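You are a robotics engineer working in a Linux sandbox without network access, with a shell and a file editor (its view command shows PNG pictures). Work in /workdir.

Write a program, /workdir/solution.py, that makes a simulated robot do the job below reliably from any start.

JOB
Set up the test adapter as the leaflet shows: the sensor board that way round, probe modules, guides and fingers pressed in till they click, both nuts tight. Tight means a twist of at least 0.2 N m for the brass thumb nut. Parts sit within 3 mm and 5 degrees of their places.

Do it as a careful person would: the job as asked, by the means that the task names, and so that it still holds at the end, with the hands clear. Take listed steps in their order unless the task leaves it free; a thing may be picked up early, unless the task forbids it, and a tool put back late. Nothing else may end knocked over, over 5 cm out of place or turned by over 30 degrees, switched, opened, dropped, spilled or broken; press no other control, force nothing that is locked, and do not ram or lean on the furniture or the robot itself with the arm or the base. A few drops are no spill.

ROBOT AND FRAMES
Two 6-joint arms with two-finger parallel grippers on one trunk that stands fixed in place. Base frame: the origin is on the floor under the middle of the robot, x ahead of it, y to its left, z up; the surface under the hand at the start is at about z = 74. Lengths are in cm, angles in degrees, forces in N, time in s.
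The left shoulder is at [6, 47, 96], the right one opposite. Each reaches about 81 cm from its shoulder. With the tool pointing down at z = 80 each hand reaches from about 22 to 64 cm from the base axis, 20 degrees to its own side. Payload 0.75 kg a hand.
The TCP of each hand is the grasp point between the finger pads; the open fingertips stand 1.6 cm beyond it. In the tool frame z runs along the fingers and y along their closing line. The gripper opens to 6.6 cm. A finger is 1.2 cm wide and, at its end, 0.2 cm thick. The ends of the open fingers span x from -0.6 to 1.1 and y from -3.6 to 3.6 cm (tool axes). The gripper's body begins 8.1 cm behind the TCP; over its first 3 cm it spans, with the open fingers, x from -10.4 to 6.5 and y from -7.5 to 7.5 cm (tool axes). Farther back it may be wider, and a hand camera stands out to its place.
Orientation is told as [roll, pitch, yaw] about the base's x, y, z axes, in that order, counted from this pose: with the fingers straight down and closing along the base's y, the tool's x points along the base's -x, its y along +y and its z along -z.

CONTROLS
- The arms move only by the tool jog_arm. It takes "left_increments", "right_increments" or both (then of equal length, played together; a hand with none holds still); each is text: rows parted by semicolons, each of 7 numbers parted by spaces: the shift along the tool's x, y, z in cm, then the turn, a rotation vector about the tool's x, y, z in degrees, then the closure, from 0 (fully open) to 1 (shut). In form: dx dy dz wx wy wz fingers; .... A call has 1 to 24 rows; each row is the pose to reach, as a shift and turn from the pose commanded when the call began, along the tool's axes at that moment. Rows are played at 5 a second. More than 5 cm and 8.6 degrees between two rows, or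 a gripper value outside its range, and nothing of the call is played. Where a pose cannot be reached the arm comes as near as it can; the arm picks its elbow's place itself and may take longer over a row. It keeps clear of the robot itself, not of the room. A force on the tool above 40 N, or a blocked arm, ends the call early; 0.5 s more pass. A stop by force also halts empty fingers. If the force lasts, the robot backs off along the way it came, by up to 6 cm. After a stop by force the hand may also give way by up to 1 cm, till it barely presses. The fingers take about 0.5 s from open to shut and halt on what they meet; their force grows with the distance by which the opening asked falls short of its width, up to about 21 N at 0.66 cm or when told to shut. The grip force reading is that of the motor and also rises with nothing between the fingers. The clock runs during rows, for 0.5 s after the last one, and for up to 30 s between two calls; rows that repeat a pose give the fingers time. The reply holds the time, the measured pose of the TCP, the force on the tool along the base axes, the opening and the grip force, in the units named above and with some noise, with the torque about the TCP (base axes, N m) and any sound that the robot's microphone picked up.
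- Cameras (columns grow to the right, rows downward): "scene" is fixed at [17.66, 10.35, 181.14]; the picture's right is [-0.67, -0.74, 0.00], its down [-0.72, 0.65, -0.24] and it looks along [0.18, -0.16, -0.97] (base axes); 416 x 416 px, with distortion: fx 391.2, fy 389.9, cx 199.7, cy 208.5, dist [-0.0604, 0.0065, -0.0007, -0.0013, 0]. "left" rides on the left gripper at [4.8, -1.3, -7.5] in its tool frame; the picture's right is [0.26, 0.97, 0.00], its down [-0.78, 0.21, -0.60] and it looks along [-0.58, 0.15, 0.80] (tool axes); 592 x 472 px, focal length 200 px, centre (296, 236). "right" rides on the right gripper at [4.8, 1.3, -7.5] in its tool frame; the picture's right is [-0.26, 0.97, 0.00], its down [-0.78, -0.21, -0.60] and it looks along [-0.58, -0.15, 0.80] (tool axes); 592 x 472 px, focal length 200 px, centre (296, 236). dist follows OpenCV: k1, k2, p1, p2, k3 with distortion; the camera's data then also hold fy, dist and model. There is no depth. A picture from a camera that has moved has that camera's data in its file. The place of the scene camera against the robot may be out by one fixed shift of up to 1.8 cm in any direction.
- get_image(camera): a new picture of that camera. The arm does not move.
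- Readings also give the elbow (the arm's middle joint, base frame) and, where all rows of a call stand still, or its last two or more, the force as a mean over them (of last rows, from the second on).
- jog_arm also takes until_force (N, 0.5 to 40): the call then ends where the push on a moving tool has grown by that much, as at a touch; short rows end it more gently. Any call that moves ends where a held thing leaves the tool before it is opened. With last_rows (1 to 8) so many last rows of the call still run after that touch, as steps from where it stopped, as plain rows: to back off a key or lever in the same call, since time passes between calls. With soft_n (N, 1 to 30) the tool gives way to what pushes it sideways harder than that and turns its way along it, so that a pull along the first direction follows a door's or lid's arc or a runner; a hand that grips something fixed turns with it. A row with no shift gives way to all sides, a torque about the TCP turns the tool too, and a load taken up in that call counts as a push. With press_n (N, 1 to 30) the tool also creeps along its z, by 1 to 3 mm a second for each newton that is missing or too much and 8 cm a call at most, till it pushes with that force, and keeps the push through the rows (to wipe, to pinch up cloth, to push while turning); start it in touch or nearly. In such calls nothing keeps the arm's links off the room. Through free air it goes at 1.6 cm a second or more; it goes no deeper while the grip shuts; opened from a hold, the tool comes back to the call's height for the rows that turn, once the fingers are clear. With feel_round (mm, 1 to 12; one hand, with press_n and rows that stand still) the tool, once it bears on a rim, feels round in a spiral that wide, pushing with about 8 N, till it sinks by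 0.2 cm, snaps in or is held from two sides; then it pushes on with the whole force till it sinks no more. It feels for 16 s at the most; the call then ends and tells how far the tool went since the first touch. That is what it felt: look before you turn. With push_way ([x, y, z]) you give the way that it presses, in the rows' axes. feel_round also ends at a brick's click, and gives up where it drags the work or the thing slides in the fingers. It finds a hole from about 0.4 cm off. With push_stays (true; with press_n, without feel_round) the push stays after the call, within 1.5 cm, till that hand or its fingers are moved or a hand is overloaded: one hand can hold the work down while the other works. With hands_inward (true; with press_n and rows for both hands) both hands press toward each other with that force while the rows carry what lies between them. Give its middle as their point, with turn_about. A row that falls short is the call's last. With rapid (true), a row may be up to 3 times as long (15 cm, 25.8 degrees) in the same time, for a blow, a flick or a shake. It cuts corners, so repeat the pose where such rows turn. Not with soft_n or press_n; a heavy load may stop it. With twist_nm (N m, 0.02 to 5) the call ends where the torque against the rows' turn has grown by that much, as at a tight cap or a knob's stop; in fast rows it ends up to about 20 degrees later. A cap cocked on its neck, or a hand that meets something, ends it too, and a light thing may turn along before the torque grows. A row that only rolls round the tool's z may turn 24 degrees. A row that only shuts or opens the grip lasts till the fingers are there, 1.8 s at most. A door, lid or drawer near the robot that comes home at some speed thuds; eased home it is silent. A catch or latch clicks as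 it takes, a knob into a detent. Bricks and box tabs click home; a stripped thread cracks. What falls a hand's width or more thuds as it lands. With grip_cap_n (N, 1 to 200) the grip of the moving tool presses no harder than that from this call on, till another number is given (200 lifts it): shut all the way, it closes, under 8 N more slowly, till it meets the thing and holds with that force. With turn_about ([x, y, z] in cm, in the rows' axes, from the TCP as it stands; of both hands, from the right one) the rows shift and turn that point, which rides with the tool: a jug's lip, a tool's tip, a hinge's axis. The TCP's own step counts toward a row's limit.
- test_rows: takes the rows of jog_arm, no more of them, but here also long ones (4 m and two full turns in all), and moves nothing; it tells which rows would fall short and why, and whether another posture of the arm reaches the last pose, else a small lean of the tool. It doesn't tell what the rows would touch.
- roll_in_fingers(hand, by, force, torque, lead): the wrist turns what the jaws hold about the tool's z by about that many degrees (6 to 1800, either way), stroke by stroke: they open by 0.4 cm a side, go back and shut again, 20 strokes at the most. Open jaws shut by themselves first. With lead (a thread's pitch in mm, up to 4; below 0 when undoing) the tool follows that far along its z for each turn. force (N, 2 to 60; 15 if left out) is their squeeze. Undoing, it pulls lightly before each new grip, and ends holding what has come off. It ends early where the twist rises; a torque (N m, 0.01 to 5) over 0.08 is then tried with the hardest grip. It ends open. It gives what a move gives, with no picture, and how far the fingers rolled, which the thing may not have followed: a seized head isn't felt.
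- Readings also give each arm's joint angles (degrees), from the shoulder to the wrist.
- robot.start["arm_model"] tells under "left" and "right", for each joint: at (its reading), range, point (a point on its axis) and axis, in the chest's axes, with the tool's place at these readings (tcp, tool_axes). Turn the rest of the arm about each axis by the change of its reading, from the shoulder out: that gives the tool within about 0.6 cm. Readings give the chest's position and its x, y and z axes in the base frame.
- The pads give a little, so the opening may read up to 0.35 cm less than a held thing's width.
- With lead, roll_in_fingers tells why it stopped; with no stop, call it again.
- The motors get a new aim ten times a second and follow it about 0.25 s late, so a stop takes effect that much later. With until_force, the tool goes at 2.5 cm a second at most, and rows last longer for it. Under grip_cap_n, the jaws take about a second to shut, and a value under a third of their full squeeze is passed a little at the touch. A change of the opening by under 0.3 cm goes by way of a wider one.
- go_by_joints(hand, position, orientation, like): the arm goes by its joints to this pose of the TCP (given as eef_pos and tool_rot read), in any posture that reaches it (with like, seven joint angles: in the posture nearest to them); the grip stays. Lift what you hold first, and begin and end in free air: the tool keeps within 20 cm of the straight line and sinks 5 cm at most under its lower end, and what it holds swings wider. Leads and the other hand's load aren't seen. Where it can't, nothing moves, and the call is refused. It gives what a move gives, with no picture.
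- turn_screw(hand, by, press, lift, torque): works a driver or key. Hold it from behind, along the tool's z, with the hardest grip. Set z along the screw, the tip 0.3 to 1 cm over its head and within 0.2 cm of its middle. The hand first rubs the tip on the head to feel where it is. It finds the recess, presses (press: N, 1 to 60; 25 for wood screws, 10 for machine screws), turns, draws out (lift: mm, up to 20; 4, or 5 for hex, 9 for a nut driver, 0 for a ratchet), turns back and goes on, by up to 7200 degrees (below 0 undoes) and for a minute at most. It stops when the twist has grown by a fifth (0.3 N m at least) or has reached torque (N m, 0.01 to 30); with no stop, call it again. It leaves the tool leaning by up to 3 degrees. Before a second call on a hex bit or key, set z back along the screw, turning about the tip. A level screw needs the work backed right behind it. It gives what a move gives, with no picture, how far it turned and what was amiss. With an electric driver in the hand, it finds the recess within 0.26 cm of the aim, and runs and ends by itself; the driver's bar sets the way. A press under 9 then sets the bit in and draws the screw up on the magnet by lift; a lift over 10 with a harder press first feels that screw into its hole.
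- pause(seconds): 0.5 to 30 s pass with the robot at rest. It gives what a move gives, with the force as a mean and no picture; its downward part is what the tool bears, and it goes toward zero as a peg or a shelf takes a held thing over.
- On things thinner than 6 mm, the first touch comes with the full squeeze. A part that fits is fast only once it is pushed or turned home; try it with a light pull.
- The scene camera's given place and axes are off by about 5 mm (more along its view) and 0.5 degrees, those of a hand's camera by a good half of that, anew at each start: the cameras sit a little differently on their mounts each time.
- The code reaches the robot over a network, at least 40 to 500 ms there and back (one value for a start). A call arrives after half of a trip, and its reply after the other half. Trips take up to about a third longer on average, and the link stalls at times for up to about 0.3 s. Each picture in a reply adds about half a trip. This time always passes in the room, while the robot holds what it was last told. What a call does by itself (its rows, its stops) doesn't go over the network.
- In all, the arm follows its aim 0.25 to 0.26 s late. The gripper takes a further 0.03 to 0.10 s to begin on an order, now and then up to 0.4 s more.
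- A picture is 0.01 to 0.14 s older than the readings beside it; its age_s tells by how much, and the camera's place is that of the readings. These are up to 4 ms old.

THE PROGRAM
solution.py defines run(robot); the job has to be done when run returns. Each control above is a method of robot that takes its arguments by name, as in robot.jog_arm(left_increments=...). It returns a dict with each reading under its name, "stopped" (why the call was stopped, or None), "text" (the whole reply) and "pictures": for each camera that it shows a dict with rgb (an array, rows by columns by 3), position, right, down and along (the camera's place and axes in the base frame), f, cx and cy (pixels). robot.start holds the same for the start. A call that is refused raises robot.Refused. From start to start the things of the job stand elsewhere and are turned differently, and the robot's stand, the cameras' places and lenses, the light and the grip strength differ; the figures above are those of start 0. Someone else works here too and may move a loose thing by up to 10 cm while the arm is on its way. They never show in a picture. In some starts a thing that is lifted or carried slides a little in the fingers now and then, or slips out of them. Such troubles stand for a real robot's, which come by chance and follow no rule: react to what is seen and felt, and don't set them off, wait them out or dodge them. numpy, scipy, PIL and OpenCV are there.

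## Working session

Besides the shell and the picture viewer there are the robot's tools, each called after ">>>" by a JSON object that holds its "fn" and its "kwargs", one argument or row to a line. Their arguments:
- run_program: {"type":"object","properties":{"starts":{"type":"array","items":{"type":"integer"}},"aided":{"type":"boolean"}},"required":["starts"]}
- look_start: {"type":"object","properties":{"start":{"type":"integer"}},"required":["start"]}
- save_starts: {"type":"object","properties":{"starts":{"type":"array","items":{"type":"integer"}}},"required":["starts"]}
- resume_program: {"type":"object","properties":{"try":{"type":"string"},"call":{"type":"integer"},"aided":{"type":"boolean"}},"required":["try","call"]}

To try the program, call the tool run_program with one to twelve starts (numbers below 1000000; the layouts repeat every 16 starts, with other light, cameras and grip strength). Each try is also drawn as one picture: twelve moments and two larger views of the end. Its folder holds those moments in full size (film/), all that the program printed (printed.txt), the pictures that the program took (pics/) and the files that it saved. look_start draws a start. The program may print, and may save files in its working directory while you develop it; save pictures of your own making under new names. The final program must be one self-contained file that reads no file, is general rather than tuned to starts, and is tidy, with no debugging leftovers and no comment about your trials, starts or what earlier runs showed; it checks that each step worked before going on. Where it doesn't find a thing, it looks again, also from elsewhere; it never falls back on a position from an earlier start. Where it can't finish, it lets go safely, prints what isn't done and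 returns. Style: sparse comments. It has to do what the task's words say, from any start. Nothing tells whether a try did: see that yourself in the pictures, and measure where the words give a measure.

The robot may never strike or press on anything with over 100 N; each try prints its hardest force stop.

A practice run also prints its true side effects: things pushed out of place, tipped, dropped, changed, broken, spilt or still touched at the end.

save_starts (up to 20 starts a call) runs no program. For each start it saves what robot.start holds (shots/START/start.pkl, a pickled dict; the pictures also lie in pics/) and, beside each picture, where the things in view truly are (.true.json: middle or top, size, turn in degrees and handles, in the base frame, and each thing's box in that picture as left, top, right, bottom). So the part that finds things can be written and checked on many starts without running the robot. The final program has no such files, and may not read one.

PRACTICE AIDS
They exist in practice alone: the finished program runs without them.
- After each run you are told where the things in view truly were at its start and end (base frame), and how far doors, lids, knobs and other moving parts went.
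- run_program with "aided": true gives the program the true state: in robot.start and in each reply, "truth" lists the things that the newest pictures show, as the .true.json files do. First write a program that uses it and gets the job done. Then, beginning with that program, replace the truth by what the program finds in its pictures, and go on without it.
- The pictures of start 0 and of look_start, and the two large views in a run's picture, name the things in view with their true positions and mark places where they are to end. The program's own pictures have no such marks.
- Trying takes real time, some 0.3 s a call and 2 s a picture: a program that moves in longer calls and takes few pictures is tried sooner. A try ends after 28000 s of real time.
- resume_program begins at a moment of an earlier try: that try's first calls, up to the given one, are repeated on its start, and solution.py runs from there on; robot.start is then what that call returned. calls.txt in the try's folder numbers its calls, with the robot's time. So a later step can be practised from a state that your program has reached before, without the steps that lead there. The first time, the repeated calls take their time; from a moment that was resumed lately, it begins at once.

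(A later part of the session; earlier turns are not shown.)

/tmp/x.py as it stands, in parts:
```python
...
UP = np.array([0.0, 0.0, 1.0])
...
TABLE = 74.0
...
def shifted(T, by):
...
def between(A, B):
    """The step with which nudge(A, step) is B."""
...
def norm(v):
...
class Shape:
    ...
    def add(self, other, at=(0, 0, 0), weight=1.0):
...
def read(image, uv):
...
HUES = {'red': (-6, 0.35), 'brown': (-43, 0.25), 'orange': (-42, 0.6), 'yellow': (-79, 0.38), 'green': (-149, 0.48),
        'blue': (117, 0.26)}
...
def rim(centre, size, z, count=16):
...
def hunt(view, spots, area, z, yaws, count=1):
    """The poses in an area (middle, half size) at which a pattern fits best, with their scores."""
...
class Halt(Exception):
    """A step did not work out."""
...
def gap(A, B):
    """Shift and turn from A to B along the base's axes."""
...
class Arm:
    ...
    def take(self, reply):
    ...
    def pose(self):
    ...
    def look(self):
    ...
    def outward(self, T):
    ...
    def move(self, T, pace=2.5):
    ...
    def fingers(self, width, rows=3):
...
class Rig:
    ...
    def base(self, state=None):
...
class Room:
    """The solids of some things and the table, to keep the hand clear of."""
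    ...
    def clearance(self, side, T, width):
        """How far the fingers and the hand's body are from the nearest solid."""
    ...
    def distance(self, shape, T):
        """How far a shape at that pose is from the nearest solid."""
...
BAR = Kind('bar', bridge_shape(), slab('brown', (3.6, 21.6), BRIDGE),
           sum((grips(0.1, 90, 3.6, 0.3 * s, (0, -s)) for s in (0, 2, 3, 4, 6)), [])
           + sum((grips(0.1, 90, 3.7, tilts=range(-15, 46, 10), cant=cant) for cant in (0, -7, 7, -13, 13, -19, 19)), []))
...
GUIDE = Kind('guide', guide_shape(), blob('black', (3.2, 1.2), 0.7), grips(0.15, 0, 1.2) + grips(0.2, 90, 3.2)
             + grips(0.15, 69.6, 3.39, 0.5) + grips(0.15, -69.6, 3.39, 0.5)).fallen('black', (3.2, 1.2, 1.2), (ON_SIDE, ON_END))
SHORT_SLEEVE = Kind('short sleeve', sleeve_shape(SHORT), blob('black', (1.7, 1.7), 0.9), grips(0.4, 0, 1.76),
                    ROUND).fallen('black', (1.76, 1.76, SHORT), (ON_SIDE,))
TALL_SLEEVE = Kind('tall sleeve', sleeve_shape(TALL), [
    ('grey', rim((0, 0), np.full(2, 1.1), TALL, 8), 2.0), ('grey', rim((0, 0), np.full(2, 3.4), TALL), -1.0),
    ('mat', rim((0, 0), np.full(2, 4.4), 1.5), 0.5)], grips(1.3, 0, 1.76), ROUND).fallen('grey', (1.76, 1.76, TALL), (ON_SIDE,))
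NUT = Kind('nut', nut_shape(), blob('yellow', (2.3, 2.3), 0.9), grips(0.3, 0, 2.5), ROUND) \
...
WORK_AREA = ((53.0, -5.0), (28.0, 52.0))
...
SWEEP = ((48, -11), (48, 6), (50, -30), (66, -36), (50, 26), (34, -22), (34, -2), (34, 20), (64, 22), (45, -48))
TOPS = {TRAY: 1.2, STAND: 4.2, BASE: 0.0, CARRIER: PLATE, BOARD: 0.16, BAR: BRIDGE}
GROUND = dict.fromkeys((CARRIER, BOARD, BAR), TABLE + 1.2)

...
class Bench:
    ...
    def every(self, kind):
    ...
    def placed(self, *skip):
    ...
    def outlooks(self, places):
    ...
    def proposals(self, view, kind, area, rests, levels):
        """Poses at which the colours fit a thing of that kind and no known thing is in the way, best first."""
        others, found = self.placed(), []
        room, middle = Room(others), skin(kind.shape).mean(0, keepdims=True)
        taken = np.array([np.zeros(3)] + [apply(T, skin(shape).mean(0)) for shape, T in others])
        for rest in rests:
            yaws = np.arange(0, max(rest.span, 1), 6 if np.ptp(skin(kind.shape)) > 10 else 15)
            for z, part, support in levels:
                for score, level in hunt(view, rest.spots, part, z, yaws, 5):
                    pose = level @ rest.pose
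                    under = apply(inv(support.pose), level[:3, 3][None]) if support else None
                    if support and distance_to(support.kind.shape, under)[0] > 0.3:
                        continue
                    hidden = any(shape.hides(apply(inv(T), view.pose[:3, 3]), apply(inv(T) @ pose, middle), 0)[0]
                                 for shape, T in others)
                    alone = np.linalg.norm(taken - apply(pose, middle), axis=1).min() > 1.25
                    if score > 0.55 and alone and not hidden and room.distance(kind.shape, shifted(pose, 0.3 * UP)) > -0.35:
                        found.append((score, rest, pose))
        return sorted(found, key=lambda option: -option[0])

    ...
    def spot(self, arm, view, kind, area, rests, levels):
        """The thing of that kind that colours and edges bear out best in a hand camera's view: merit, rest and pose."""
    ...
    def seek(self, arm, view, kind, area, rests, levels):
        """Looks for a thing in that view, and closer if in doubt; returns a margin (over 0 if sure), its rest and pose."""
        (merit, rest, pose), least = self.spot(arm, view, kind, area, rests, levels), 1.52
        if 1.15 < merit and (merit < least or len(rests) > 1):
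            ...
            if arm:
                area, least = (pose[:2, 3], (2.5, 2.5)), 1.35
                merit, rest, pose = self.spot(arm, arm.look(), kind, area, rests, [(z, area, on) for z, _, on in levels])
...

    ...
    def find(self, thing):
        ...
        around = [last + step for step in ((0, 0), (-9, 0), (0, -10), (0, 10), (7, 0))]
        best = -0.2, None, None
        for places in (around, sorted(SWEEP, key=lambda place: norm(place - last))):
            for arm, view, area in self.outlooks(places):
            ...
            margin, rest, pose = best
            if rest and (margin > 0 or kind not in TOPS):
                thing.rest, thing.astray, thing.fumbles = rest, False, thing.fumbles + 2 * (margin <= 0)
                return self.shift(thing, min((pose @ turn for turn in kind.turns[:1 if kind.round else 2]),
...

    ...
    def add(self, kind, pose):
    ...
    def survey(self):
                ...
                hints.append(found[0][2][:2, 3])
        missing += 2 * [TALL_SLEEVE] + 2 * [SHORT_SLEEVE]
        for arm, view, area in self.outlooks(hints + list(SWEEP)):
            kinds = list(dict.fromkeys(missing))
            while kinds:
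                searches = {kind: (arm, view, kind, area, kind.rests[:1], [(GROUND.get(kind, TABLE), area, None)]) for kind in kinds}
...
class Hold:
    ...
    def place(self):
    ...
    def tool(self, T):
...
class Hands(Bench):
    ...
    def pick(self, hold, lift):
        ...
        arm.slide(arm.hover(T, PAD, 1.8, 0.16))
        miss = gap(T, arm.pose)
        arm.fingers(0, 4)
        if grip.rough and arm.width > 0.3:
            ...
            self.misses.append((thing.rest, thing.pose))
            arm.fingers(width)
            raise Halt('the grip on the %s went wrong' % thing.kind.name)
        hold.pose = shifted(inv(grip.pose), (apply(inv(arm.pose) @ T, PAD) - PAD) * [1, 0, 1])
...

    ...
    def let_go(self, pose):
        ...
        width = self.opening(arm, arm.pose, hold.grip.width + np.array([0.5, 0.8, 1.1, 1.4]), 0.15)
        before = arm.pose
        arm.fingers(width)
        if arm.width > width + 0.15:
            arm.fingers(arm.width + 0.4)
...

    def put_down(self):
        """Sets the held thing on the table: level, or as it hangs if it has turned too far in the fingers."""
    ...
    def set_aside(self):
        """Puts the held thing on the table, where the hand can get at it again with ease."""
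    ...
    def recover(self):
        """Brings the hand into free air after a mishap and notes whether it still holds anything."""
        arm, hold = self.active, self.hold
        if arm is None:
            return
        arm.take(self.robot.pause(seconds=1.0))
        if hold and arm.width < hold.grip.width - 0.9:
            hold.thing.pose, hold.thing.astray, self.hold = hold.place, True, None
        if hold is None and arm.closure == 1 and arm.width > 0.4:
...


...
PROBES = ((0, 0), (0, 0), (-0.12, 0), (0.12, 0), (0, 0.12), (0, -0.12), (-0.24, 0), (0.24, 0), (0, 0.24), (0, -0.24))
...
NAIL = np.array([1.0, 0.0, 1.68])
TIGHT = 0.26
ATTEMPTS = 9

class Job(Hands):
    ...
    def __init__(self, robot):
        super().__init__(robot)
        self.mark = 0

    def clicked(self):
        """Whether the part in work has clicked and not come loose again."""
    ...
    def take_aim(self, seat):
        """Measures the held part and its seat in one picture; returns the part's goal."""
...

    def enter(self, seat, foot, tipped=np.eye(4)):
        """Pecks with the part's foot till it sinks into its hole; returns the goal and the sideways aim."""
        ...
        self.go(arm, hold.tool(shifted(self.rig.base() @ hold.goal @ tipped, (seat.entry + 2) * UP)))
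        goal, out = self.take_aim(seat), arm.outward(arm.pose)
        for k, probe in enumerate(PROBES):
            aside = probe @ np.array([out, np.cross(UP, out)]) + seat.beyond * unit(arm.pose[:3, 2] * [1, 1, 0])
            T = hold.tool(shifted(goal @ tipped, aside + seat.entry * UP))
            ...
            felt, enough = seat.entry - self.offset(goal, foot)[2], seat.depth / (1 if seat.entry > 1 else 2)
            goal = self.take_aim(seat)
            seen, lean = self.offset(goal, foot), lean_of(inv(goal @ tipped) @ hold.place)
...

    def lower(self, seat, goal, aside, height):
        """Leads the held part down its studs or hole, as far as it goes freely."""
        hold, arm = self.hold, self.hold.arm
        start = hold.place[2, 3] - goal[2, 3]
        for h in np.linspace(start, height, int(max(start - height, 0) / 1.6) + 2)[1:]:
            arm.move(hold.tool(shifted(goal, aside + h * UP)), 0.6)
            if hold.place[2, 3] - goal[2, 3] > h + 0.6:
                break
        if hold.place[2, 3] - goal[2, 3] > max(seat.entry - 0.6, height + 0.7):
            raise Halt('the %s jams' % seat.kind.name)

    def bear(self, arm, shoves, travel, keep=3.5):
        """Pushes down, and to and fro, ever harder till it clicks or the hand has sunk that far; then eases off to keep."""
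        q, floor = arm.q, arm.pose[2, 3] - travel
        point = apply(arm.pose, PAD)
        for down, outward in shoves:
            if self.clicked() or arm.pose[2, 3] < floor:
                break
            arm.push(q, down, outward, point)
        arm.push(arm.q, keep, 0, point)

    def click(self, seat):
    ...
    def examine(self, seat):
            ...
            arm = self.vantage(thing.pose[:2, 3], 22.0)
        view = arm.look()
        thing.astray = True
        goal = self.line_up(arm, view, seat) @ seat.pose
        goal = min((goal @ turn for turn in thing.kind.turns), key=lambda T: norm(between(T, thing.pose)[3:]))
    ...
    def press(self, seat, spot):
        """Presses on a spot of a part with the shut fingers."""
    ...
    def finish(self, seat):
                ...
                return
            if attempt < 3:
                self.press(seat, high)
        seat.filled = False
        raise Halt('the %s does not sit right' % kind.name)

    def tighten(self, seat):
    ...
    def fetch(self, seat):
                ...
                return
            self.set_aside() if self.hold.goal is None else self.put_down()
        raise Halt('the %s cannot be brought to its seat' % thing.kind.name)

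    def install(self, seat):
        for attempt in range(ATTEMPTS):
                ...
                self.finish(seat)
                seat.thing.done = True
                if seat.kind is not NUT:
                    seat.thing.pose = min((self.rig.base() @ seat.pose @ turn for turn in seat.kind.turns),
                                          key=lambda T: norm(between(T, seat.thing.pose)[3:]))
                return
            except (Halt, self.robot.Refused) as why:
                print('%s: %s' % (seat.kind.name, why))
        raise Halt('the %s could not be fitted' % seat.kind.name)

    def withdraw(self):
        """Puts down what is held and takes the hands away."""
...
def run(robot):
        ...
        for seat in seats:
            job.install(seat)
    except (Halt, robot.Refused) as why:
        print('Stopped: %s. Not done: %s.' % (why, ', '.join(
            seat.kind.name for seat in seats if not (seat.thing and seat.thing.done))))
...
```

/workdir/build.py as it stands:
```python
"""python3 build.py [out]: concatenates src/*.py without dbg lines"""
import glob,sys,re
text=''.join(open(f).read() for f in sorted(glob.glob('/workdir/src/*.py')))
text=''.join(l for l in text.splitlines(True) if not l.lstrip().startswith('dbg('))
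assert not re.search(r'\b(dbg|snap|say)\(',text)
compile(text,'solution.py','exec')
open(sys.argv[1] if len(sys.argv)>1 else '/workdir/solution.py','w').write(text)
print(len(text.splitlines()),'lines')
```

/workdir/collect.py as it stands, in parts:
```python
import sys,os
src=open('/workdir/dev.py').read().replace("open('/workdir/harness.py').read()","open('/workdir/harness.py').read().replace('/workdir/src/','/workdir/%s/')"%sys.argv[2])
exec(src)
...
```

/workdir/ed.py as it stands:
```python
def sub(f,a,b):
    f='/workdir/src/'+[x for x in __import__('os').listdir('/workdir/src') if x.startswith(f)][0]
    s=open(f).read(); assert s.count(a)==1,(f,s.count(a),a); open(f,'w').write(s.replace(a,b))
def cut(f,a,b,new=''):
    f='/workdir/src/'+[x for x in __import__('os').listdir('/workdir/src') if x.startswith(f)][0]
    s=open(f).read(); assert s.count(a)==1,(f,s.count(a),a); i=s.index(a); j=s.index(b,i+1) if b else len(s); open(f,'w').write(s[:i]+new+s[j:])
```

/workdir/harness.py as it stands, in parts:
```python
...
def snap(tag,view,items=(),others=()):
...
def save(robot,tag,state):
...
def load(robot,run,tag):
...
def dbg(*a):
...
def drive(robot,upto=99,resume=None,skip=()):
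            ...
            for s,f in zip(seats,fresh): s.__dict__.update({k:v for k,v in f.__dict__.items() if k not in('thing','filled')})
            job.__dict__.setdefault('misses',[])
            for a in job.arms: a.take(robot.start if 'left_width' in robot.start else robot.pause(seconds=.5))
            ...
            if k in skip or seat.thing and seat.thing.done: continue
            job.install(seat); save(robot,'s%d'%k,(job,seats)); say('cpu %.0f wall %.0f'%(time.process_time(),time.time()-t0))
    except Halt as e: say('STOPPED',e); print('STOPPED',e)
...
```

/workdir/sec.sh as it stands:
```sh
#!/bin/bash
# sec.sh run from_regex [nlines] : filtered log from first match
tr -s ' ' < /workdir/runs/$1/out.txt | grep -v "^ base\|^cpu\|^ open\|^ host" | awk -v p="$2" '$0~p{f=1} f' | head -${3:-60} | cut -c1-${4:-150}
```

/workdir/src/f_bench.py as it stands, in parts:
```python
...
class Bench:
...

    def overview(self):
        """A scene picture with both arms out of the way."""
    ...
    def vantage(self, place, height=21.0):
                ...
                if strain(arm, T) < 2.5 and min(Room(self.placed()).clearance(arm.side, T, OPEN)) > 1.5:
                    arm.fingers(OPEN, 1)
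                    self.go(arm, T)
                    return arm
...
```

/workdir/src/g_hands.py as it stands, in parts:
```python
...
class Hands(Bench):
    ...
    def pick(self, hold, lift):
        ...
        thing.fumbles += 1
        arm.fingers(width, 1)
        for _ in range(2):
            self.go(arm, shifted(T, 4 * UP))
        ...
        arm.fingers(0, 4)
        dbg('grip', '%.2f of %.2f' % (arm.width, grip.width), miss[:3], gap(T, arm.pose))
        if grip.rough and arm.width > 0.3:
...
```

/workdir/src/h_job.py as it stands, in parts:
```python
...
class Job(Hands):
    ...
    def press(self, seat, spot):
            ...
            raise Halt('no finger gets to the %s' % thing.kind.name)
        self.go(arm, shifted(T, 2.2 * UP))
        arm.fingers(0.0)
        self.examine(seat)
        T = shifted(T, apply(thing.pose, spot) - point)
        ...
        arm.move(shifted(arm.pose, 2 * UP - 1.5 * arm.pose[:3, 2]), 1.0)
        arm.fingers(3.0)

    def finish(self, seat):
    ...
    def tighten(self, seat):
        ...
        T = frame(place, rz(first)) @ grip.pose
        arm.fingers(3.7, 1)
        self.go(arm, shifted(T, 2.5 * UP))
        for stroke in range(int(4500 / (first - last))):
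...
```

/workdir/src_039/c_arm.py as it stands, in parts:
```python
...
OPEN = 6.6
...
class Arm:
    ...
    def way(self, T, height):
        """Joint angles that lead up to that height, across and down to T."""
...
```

```bash
cd /workdir && ./sec.sh 041_start7 "===== short sleeve" 60 150; grep -n CHECKPOINT runs/041_start2/out.txt runs/041_start7/out.txt | cut -c1-80; ./sec.sh 041_start2 "===== sensor" 50 150
```

```text
===== short sleeve [ 0. -9.5 0. ] attempt 0 call 214
plan short sleeve direct 0.59 ('right', 0, 15)
go right [ 48.72 -11.21 80.29] floor 81.0 least 0.90 wanted 0.84 13
sight short sleeve share 0.91 n 40 tint 1.00 [ 0.08 0.06 0.01 -0. 0. -0. ] #49
 hover [0.03 0.05 1.8 ] slant 0.09 3.2
grip 1.59 of 1.76 [0.06 0.03 0.04] [ 0.05 -0.01 -0.02 -0.19 -0.04 0.46]
 held 0.78 0.78 n 28 [ 0.02 0.01 -0.02 -0.01 0.27 0. ] 1.59 #50
go right [ 57.98 -13.38 88.87] floor 83.5 least 1.22 wanted 1.00 10
 held 0.65 0.65 n 23 [ 0.02 0.02 -0.02 -0.01 0.58 0. ] 1.63 #51
 hover [ 0.05 -0. 0.68] slant 0.00 3.4
land (0, 0) [ 0.01 -0.01 -0.61] 3.7 [ 0.23 0.09 -0.06]
 held 0.79 0.79 n 28 [ 0.02 0.02 -0.02 0. 0.26 0. ] 1.63 #52
 seen [ 0.03 -0.03 -0.63] lean 0.2
 lower 6.23 [-0.03 -0.1 5.99 -0.17 0.11 0.02] [-8.8, -4.3, 2.0]
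 lower 4.70 [ 0.08 -0.04 4.67 0.01 -0.02 -0.22] [2.4, 2.0, 4.0]
 lower 3.17 [ 0.08 -0.04 3.18 0.02 -0.07 -0.2 ] [2.0, 1.2, 4.3]
 lower 1.63 [-0.03 -0.08 1.4 0.01 -0.03 -0.1 ] [6.0, 3.5, 2.0]
 lower 0.10 [ 0.05 -0.04 0.41 -0. -0.23 0. ] [-5.3, -3.4, 3.5]
 release 3.16 3.24 [ 0.05 0.02 -0.29 -0.12 0.06 0.06]
examine ['0.78', '0.83', '0.79'] 19 tint 0.98 [ 0.01 -0. 0.07 0.33 0.47 -0. ] [] #53
CHECKPOINT s6 call 237 t 492.7
===== short sleeve [0. 9.5 0. ] attempt 0 call 237
plan short sleeve direct 0.73 ('left', 0, 27)
go right [ 24. -56. 100.] floor 86.0 least 1.00 wanted 0.90 24
go left [48.17 6.01 80.38] floor 81.0 least 1.00 wanted 0.90 24
sight short sleeve share 0.93 n 44 tint 1.00 [-0.03 0.08 0.01 0.01 0.01 0. ] #54
 hover [-0.01 -0.03 1.79] slant 0.12 2.8
grip 1.69 of 1.76 [-0.01 0.03 0.01] [-0.03 0.07 -0.11 0.18 0.2 -0.24]
 held 0.89 0.89 n 32 [-0.13 -0.01 -0.04 -0. 0.09 0. ] 1.69 #55
go left [57.54 5.74 88.88] floor 83.5 least 1.32 wanted 1.00 11
 held 0.96 0.96 n 34 [-0.13 -0.01 -0.04 -0.01 -0.03 0. ] 1.69 #56
 hover [-0.14 0. 0.24] slant 0.00 1.9
 hover [ 0.03 -0.04 0.62] slant 0.00 3.7
land (0, 0) [ 0.07 0.08 -0.75] 2.5 [-0.03 0.2 0.01]
 held 0.97 0.97 n 35 [-0.13 -0.01 -0.05 -0.01 -0.04 0. ] 1.69 #57
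 seen [ 0.05 0.08 -0.78] lean 0.2
 lower 6.11 [ 0.11 -0.06 6.54 0.08 -0.09 0.09] [4.0, -2.6, 10.3]
 lower 4.61 [ 0.29 -0.24 6.28 -0.93 -1. 0.05] [-6.0, 4.8, 17.8]
 release 3.16 3.17 [-0.19 0.28 -1.8 0.96 0.9 -0.02]
examine ['0.30', '0.26', '0.27', '0.14', '0.14', '0.34', '0.37', '0.35', '0.92', '0.91', '0.89'] 42 tint 1.00 [0.06 0. 6.62 0.31 0.57 0. ] [] #58
press left inf -45 27
HALT no finger gets to the short sleeve
===== short sleeve [0. 9.5 0. ] attempt 1 call 262
examine ['0.28', '0.20', '0.21', '0.15', '0.07', '0.36', '0.38', '0.35', '0.91', '0.89', '0.90', '0.89'] 40 tint 1.00 [ 0.07 0.01 6.62 0.56 0.3 -0. ] 
press left inf -45 27
HALT no finger gets to the short sleeve
===== short sleeve [0. 9.5 0. ] attempt 2 call 265
examine ['0.23', '0.20', '0.23', '0.16', '0.09', '0.38', '0.40', '0.38', '0.93', '0.93', '0.91', '0.91'] 38 tint 0.96 [ 0.04 -0. 6.66 0.33 0.23 -0. ] 
press left inf -45 27
HALT no finger gets to the short sleeve
===== short sleeve [0. 9.5 0. ] attempt 3 call 268
examine ['0.26', '0.25', '0.26', '0.20', '0.16', '0.14', '0.44', '0.45', '0.91', '0.92', '0.90', '0.90'] 34 tint 0.89 [ 0.05 -0. 6.65 0.18 0.26 -0. ] 
press left inf -45 27
HALT no finger gets to the short sleeve
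STOPPED the short sleeve could not be fitted
go left [ 24. 56. 100.] floor 81.0 least 1.00 wanted 0.90 24
END calls 275
runs/041_start2/out.txt:80:CHECKPOINT survey call 36 t 77.8
runs/041_start2/out.txt:114:CHECKPOINT s0 call 71 t 135.9
runs/041_start2/out.txt:145:CHECKPOINT s1 call 102 t 185.5
runs/041_start2/out.txt:177:CHECKPOINT s2 call 138 t 248.7
runs/041_start2/out.txt:205:CHECKPOINT s3 call 169 t 306.9
runs/041_start2/out.txt:234:CHECKPOINT s4 call 201 t 367.3
runs/041_start2/out.txt:263:CHECKPOINT s5 call 233 t 427.0
runs/041_start2/out.txt:291:CHECKPOINT s6 call 261 t 473.1
runs/041_start2/out.txt:318:CHECKPOINT s7 call 289 t 524.7
runs/041_start2/out.txt:348:CHECKPOINT s8 call 323 t 588.6
runs/041_start2/out.txt:376:CHECKPOINT s9 call 348 t 635.2
runs/041_start2/out.txt:420:CHECKPOINT s10 call 398 t 725.8
runs/041_start2/out.txt:449:CHECKPOINT s11 call 423 t 768.6
runs/041_start2/out.txt:476:CHECKPOINT s12 call 452 t 820.6
runs/041_start2/out.txt:640:CHECKPOINT s13 call 567 t 1046.6
runs/041_start2/out.txt:701:CHECKPOINT s14 call 635 t 1179.9
runs/041_start2/out.txt:768:CHECKPOINT s15 call 748 t 1451.8
runs/041_start2/out.txt:855:CHECKPOINT s16 call 895 t 1763.2
runs/041_start2/out.txt:887:CHECKPOINT s17 call 925 t 1819.2
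runs/041_start2/out.txt:925:CHECKPOINT s18 call 963 t 1880.0
runs/041_start2/out.txt:956:CHECKPOINT s19 call 990 t 1921.7
runs/041_start7/out.txt:106:CHECKPOINT survey call 38 t 106.2
runs/041_start7/out.txt:137:CHECKPOINT s0 call 70 t 172.7
runs/041_start7/out.txt:165:CHECKPOINT s1 call 98 t 227.6
runs/041_start7/out.txt:196:CHECKPOINT s2 call 129 t 287.1
runs/041_start7/out.txt:226:CHECKPOINT s3 call 159 t 343.0
runs/041_start7/out.txt:254:CHECKPOINT s4 call 185 t 391.7
runs/041_start7/out.txt:283:CHECKPOINT s5 call 214 t 447.1
runs/041_start7/out.txt:308:CHECKPOINT s6 call 237 t 492.7
===== sensor board [0. 0. 2.6] attempt 0 call 398
plan sensor board direct 3.34 ('left', -38.6, 47)
go left [47.38 27.08 81.54] floor 81.0 least 1.00 wanted 0.90 17
sight sensor board share 0.80 n 174 tint 0.74 [ 0.37 0.88 0.02 0.05 -0.07 -1.04] #76
go left [47.24 28.04 81.56] floor 0.0 least 1.00 wanted 0.90 4
sight sensor board share 0.79 n 165 tint 0.69 [-0.01 -0.01 -0. 0.03 -0.06 0.02] #77
 hover [ 0.1 -0.04 2.06] slant -0.04 3.4
grip 3.70 of 3.84 [ 0.13 -0.05 -0. ] [ 0.15 -0.11 -0.02 -0.11 -0.31 0.2 ]
 held 0.66 0.79 n 135 [-0.01 -0.01 -0.14 0.26 0.59 0.04] 3.7 #78
go left [58.67 -3.59 84.18] floor 86.0 least 1.01 wanted 1.00 21
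 held 0.78 0.78 n 133 [-0. -0.01 -0.13 0.39 0.49 0.21] 3.7 #79
 hover [-0.02 0.1 0.48] slant 0.07 2.2
 hover [-0.06 0.11 -0.12] slant 0.07 2.3
 hover [-0.01 -0.04 0.43] slant 0.07 2.8
 << 418 jog_arm None heard: pop
land (0, 0) [ 0.14 0.03 -0.43] 1.8 [-0.39 0.18 0.39]
 held 0.67 0.67 n 114 [ 0.05 -0.01 -0.08 3.11 1.62 2.77] 3.69 #80
 seen [ 0.02 0.02 -0.51] lean 1.1
 lower 0.00 [ 0.11 -0. 0.23 -0.33 -0.25 0.15] [2.5, -2.3, 3.4]
 release 5.24 5.20 [-0.1 0.05 -0.38 0.46 0.16 -0.33]
examine ['0.79', '0.79', '0.78'] 93 tint 0.53 [ 0.04 -0.02 -0.02 0.27 -1.74 -0.1 ] ['pop'] #81
CHECKPOINT s11 call 423 t 768.6
===== tall sleeve [ 0. -9.5 2.6] attempt 0 call 423
plan tall sleeve direct 0.65 ('right', 0, 19)
go left [ 24. 56. 100.] floor 81.0 least 1.00 wanted 0.90 27
go right [40.48 -2.71 81.22] floor 81.0 least 1.00 wanted 0.90 24
sight tall sleeve share 0.78 n 40 tint 1.00 [ 0.18 0.1 -0. -0. 0. 0. ] #82
 hover [-0.04 -0.01 1.78] slant 0.08 3.7
grip 1.66 of 1.76 [-0.04 0.02 0.14] [-0.05 -0. 0.07 0.08 0.24 -0.24]
 held 0.73 0.73 n 36 [-0.02 -0. 0.04 0.03 0.42 -0.01] 1.66 #83
go right [ 59.15 -13.43 89.86] floor 81.0 least 1.46 wanted 1.00 12
 held 0.79 0.79 n 39 [-0.01 0.01 0.04 0.01 0.74 -0. ] 1.66 #84
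 hover [-0.13 0.08 0.53] slant 0.00 2.7
 hover [0.03 0.11 0.65] slant 0.00 2.6
 hover [ 0. -0.02 0.7 ] slant 0.00 2.8
land (0, 0) [-0.11 -0.09 -0.65] 2.3 [-0.14 0.03 -0.11]
 held 0.75 0.75 n 37 [-0.01 0.01 0.04 0.02 0.91 -0.01] 1.66 #85
 seen [-0.07 -0.08 -0.7 ] lean 0.3
 lower 3.85 [-0.07 -0.04 3.81 -0.06 -0.09 -0.01] [0.7, 0.2, 3.2]
 lower 2.60 [-0.06 -0.05 2.41 -0.09 0.09 -0.12] [-1.2, -0.2, 2.5]
 lower 1.35 [-0.02 -0.01 1.24 -0.05 -0. -0.19] [0.2, 0.2, 3.0]
 lower 0.10 [-0.06 -0.03 0.2 0.05 -0.18 -0.19] [1.1, 0.7, 2.7]
 release 3.16 3.18 [-0.16 -0.07 -0.54 -0.22 0.69 -0.08]
examine ['0.83', '0.90'] 29 tint 1.00 [-0.03 0. 0.09 -0.36 -1.18 -0. ] [] #86
CHECKPOINT s12 call 452 t 820.6
===== tall sleeve [0. 9.5 2.6] attempt 0 call 452
plan tall sleeve direct 1.03 ('left', 0, 31)
go right [ 24. -56. 100.] floor 86.0 least 1.00 wanted 0.90 23
go left [57.4 9.76 81.29] floor 81.0 least 1.00 wanted 0.90 24
sight tall sleeve share 0.32 n 18 tint 1.00 [ 0.37 1.07 -0.01 0. 0. 0.01] #87
```

```bash
cd /workdir && cp -r src src_041 && cat > e8.py <<'E'
from ed import *
# survey hints
sub('f_',"""        missing += 2 * [TALL_SLEEVE] + 2 * [SHORT_SLEEVE]
        dbg(snap('scene', self.scene, self.placed()))
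        for arm, view, area in self.outlooks(hints + list(SWEEP)):
""","""        for kind in (SHORT_SLEEVE, TALL_SLEEVE):
            missing += 2 * [kind]
            hints += [pose[:2, 3] for _, pose in hunt(self.scene, kind.rests[0].spots + ALONE, WORK_AREA, TABLE, [0], 2)]
        dbg(snap('scene', self.scene, self.placed()), hints)
        for arm, view, area in self.outlooks(
                place for place in hints + list(SWEEP) + list(np.add(SWEEP, (4, 7)))
                if min(norm(thing.pose[:2, 3] - place) for thing in self.things) > 1.5):
""")
sub('f_',"""GROUND = dict""","""ALONE = [('mat', rim((0, 0), np.full(2, 4.0), 1.0), 4.0)]
GROUND = dict""")
sub('f_',"room.distance(kind.shape, shifted(pose, 0.3 * UP)) > -0.35","room.distance(kind.shape, pose) > -0.35")
sub('f_',"self.spot(arm, view, kind, area, rests, levels), 1.52","self.spot(arm, view, kind, area, rests, levels), 1.6")
sub('f_',"(2.5, 2.5)), 1.35","(2.5, 2.5)), 1.48")
sub('f_',"""        best = -0.2, None, None
""","""        distinct = kind not in TOPS and kind.rests[0].spots[0][0] in HUES
        best = -0.3 * distinct, None, None
""")
sub('f_',"""            if rest and (margin > 0 or kind not in TOPS):
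""","""            if rest:
""")
# lower
cut('h_',"    def lower(self","    def bear(self",'''    def lower(self, seat, goal, aside, height):
        """Leads the held part down its studs or hole; where it catches, it is lifted a little and led down anew."""
        hold, arm = self.hold, self.hold.arm

        def above():
            return hold.place[2, 3] - goal[2, 3]

        for probe in PROBES[1:6]:
            if any(probe):
                arm.move(shifted(arm.pose, 0.7 * UP), 0.6)
            for h in np.linspace(above(), height, int(max(above() - height, 0) / 1.6) + 2)[1:]:
                arm.move(hold.tool(shifted(goal, aside + self.across(probe) + h * UP)), 0.6)
                dbg('  lower %.2f' % h, gap(goal, hold.place), arm.reply[arm.side + '_ft_force'])
                if above() - h + 0.05 * arm.reply[arm.side + '_ft_force'][2] > 0.85:
                    break
            if above() < height + 0.7 or self.clicked():
                return
        if above() > seat.entry - 0.6 or seat.way != 'span':
            raise Halt('the %s jams' % seat.kind.name)

''')
sub('h_',"""    def enter(self, seat""",'''    def across(self, probe):
        """A level shift that is told outward from the shoulder and to the left of that."""
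        out = self.hold.arm.outward(self.hold.arm.pose)
        return probe[0] * out + probe[1] * np.cross(UP, out)

    def enter(self, seat''')
sub('h_',"goal, out = self.take_aim(seat), arm.outward(arm.pose)","goal = self.take_aim(seat)")
sub('h_',"aside = probe @ np.array([out, np.cross(UP, out)]) + seat","aside = self.across(probe) + seat")
sub('h_',"""            if attempt < 3:
                self.press(seat, high)
""","""            if attempt < 3:
                seat.filled = False
                self.press(seat, high)
                seat.filled = True
""")
sub('h_',"""        view = arm.look()
        thing.astray = True
""","""        if arm is None:
            raise Halt('no camera gets a view of the %s' % thing.kind.name)
        view = arm.look()
        thing.astray = True
""")
sub('h_',"""    def withdraw(self):""",'''    def secure(self, seats):
        """Presses the guides home again if fewer clicks hold than should; a guide that has come out is fitted anew."""
        fast = [seat for seat in seats if seat.way == 'click' and seat.thing and seat.thing.done]

        def lacking():
            return len(fast) - self.heard.count('snap') + self.heard.count('pop') - self.unheard

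        for seat in 2 * [seat for seat in reversed(fast) if seat.kind is GUIDE and not self.every(BAR)[0].done]:
            if lacking() > 0:
                dbg('===== secure guide', seat.pose[:3, 3], 'attempt 0 call', self.robot.n)
                try:
                    self.mark = len(self.heard)
                    self.press(seat, RIDGE)
                    self.settle(seat)
                except (Halt, self.robot.Refused) as why:
                    print(why)
                    dbg('HALT', why)
                    self.recover()
                if not seat.filled:
                    seat.thing.done = False
                    self.install(seat)
        self.unheard += lacking()

    def withdraw(self):''')
sub('h_',"""                seat.thing.done = True
                if seat.kind is not NUT:
                    seat.thing.pose = min((self.rig.base() @ seat.pose @ turn for turn in seat.kind.turns),
                                          key=lambda T: norm(between(T, seat.thing.pose)[3:]))
                return
""","""                return self.settle(seat)
""")
sub('h_',"""    def install(self, seat):""",'''    def settle(self, seat):
        """Notes that a part is in its place."""
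        seat.thing.done = True
        if seat.kind is not NUT:
            seat.thing.pose = min((self.rig.base() @ seat.pose @ turn for turn in seat.kind.turns),
                                  key=lambda T: norm(between(T, seat.thing.pose)[3:]))

    def install(self, seat):''')
sub('h_',"        self.mark = 0\n","        self.mark = self.unheard = 0\n")
sub('h_',"TIGHT = 0.26\n","RIDGE = np.array([0.0, 0.0, 1.6])\nTIGHT = 0.26\n")
sub('h_',"""            job.install(seat)
    except (Halt, robot.Refused) as why:""","""            job.install(seat)
            job.secure(seats)
    except Exception as why:""")
sub('h_',"""            except (Halt, self.robot.Refused) as why:
                print('%s: %s'""","""            except (Halt, self.robot.Refused, np.linalg.LinAlgError) as why:
                print('%s: %s'""")
sub('h_',"""            self.set_aside() if self.hold.goal is None else self.put_down()
""","""            if self.hold.goal is None:
                self.set_aside()
            else:
                self.put_down()
""")
sub('g_',"""        miss = gap(T, arm.pose)
""","")
sub('g_',"miss[:3], gap","gap")
sub('g_',"""        before = arm.pose
        arm.fingers(width)
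        dbg('  release %.2f %.2f' % (width, arm.width), gap(before, arm.pose))""","""        arm.fingers(width)
        dbg('  release %.2f %.2f' % (width, arm.width))""")
E
python3 e8.py && python3 - <<'E'
s=open('/workdir/harness.py').read()
s=s.replace("job.install(seat); save(","job.install(seat); job.secure(seats); save(").replace("job.__dict__.setdefault('misses',[])","job.__dict__.setdefault('misses',[]); job.__dict__.setdefault('unheard',0)")
open('/workdir/harness.py','w').write(s)
E
python3 build.py /tmp/x.py; cat solution.py; grep -n "yaws" src/b_wcolour.py
```

```text
2094 lines
for _n in ('harness','exp'): exec(compile(open('/workdir/%s.py'%_n).read(),'/workdir/%s.py'%_n,'exec'))
67:def hunt(view, spots, area, z, yaws, count=1):
76:    scores = np.array([likeness(view, spots, places, rz(yaw)) for yaw in yaws])
80:        place, yaw, turn = places[k], yaws[i], np.ptp(yaws[:2]) / 2
```

```bash
cd /workdir && cat > exp.py <<'E'
ATTEMPTS=4
def run(robot):
    robot=Spy(robot)
    job,seats=load(robot,'041_start2','s11'); job.unheard=0
    for a in job.arms: a.take(robot.start if 'left_width' in robot.start else robot.pause(seconds=.5))
    say(job.heard)
    job.secure(seats)
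    say(job.heard,job.unheard)
    job.withdraw()
E
```

```text
(no output)
```

>>> {"fn": "resume_program", "kwargs": {
  "try": "041_start2",
  "call": 423
}}

```text
start 2: the program ran to its end; ended at 860 s after 50 calls; force stops 2, the hardest at 46 N; side effects: none; picture: runs/042_start2/film.png
truly, at the start (base frame, cm): white board carrier middle [39.7, 23.4, 75.8], turned -61.0 degrees; green sensor board middle [47.4, 27.7, 76.0], turned -61.0 degrees; brown bridge bar middle [54.3, 31.6, 75.7], turned -61.0 degrees; short black sleeve middle [49.9, -11.7, 74.9], turned -71.0 degrees; tall silver sleeve middle [40.1, -2.9, 75.5], turned -79.0 degrees; short black sleeve middle [45.7, 6.2, 74.9], turned -89.0 degrees; tall silver sleeve middle [57.3, -20.7, 75.5], turned -90.0 degrees; red probe module middle [39.8, -21.6, 76.1], turned -111.0 degrees; blue probe module middle [36.4, -30.6, 76.1], turned -111.0 degrees; yellow probe module middle [45.2, -23.6, 76.1], turned -111.0 degrees; yellow probe module middle [43.5, -28.1, 76.1], turned -111.0 degrees; red probe module middle [38.1, -26.1, 76.1], turned -111.0 degrees; blue probe module middle [34.7, -35.1, 76.1], turned -111.0 degrees; black board guide middle [41.8, -32.6, 75.7], turned -111.0 degrees; brass thumb nut middle [55.5, -31.5, 74.7], turned -77.0 degrees; black board guide middle [40.2, -37.1, 75.7], turned -111.0 degrees
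truly, at the end (base frame, cm): white board carrier middle [58.5, -4.2, 78.6], turned 90.0 degrees; green sensor board middle [58.5, -4.2, 79.6], turned -90.0 degrees; brown bridge bar middle [54.3, 31.6, 75.7], turned -61.0 degrees; tall silver sleeve middle [40.1, -2.9, 75.5], turned -79.0 degrees; tall silver sleeve middle [57.3, -20.7, 75.5], turned -90.0 degrees; black board guide middle [58.5, 2.7, 79.3], turned -90.0 degrees; brass thumb nut middle [55.5, -31.5, 74.7], turned -77.0 degrees; black board guide middle [58.5, -11.0, 79.3], turned -90.0 degrees; brass thumb nut middle [61.9, -36.3, 74.7], turned -72.0 degrees; white pressure finger middle [63.3, -22.4, 77.1], turned -97.0 degrees; white pressure finger middle [62.8, -26.9, 77.1], turned -97.0 degrees; orange pressure finger middle [62.3, -31.4, 77.8], turned -97.0 degrees; deep black tote middle [21.0, -86.9, 95.9], turned -90.0 degrees; parts holder middle [40.1, -29.5, 74.6], turned -109.0 degrees; plate rest middle [47.1, 27.6, 74.6], turned -61.0 degrees
the right arm was stopped on its way
```

```bash
cd /workdir && tr -s ' ' < runs/042_start2/out.txt | cut -c1-220
```

```text
['snap', 'snap', 'snap', 'snap', 'snap', 'snap', 'snap', 'snap', 'pop']
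===== secure guide [0. 6.83 2.6 ] attempt 0 call 0
press left 2.70 0 43
go left [58.64 2.9 84.51] floor 81.0 least -0.41 wanted -0.45 10
 base [-0.04 -0.05 -0.04 -0.04 0.01 0.03]
 host 0.67 [ 0.12 0.04 0.04 0.04 -0.05 -0.09]
examine ['0.75', '0.76', '0.71', '0.75', '0.55', '0.38', '0.59', '0.56'] 28 tint 1.00 [ 0. 0. 0.03 0.72 0.77 -0.19] [] #0
 hover [-0.08 -0.02 0.43] slant 0.05 1.3
 touch [-0.01 0.01 0.04 0.11 -0.02 0.25] [2.7, -3.2, 2.6]
 bear 4 0 [-0.01 0. -0.09] [-3.6, 3.9, 5.5]
 bear 7 0 [-0.06 0.02 -0.09] [-1.0, 2.3, 8.7]
 bear 10 0 [-0.05 0.05 -0.11] [8.4, -10.7, 13.1]
===== secure guide [ 0. -6.83 2.6 ] attempt 0 call 12
press right 2.29 -15 31
go left [ 24. 56. 100.] floor 81.0 least 0.10 wanted 0.10 26
go right [ 59.12 -10.76 84.56] floor 81.0 least -0.31 wanted -0.41 24
 << 17 jog_arm stopped in row 1 (right hand): the force on the tool passed its limit at 46 N (the readings are from after the stop); the commanded pose is now the measured one stopped in row 1 (right hand): the force on 
 base [ 0.03 0.05 0.03 0.02 -0. -0.02]
 host 0.70 [-0.04 0.04 0.01 -0.03 -0.01 -0.04]
examine ['0.69', '0.69', '0.68', '0.72', '0.49', '0.42', '0.62', '0.58'] 28 tint 1.00 [-0.01 -0.02 0.03 0.63 -0.4 0.19] [] #1
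 << 20 jog_arm stopped in row 5 (right hand): the force on the tool passed its limit at 45 N (the readings are from after the stop); the commanded pose is now the measured one stopped in row 5 (right hand): the force on 
HALT the right arm was stopped on its way
===== secure guide [0. 6.83 2.6 ] attempt 0 call 24
press right 2.34 45 43
go right [58.77 2.61 84.51] floor 86.0 least 0.39 wanted 0.30 18
 base [ 0.07 0.03 -0.05 -0.05 -0.07 0. ]
 host 0.69 [-0.03 0.05 0.03 0.03 -0.05 0.11]
examine ['0.88', '0.84', '0.63', '0.78', '0.43', '0.48', '0.56', '0.57'] 32 tint 1.00 [ 0.01 0.01 0.03 -0.69 -0.39 -0.96] [] #2
 hover [-0.2 0.09 0.62] slant 0.05 3.1
 hover [ 0.06 -0. 0.67] slant 0.05 2.8
 touch [ 0.07 -0.03 -0.04 0.26 0.05 -0.11] [1.2, 0.4, 3.4]
 bear 4 0 [ 0.05 0. -0.05] [-5.9, -5.1, 7.0]
 bear 7 0 [ 0.06 -0.01 -0.05] [-4.4, -3.6, 11.8]
 bear 10 0 [ 0.03 -0.01 -0.06] [-5.1, -5.8, 14.0]
===== secure guide [ 0. -6.83 2.6 ] attempt 0 call 38
press right 1.02 -15 31
go right [ 59.09 -10.7 84.62] floor 81.0 least -0.03 wanted -0.13 16
 base [-0.01 0.05 -0.03 0.03 -0.01 -0.03]
 host 0.74 [-0.01 0. 0.01 0.01 -0.04 -0.07]
examine ['0.68', '0.69', '0.68', '0.59', '0.43', '0.53', '0.58', '0.47'] 27 tint 1.00 [ 0.02 0.01 0.03 1.68 -0.06 -0.11] [] #3
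 hover [-0.06 0. 0.84] slant 0.00 2.7
 << 44 jog_arm None heard: snap
 touch [-0.06 -0.06 -0.04 -0.11 0.12 0.29] [-6.0, -4.5, 5.4]
['snap', 'snap', 'snap', 'snap', 'snap', 'snap', 'snap', 'snap', 'pop', 'snap'] 0
go right [ 24. -56. 100.] floor 81.0 least 1.00 wanted 0.76 23
```

```bash
cd /workdir && cat > e8.py <<'E'
from ed import *
sub('f_',"    def overview(self):",'''    def widen(self, arm, width):
        """Sets the empty fingers to that width, higher up if something is in their way."""
        room = Room(self.placed())
        clear = [room.clearance(arm.side, arm.pose, w)[0] for w in np.linspace(arm.width, width, 8)]
        if min(clear) < min(0.25, clear[0] - 0.05):
            dbg('  widen higher', min(clear), clear[0])
            self.go(arm, shifted(arm.pose, max(88 - arm.pose[2, 3], 2) * UP))
        arm.fingers(width, 1)

    def overview(self):''')
sub('f_',"                    arm.fingers(OPEN, 1)\n","                    self.widen(arm, OPEN)\n")
sub('g_',"        arm.fingers(width, 1)\n","        self.widen(arm, width)\n")
sub('h_',"        arm.fingers(3.7, 1)\n","        self.widen(arm, 3.7)\n")
sub('h_',"""        self.go(arm, shifted(T, 2.2 * UP))
        arm.fingers(0.0)
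""","""        self.widen(arm, 0.0)
        self.go(arm, shifted(T, 2.2 * UP))
""")
sub('h_',"        arm.fingers(3.0)\n","        self.widen(arm, 3.0)\n")
E
python3 e8.py; printf 'ATTEMPTS=5\ndef run(robot): drive(robot)\n' > exp.py; grep -n "def fingers" -A4 src/c_arm.py
```

```text
259:    def fingers(self, width, rows=3):
260-        closure = float(np.clip(1 - width / OPEN, 0, 1))
261-        self.send([self.aim] * rows, [closure] * rows)
262-
263-    def ramp(self, aim, rows=3):
```

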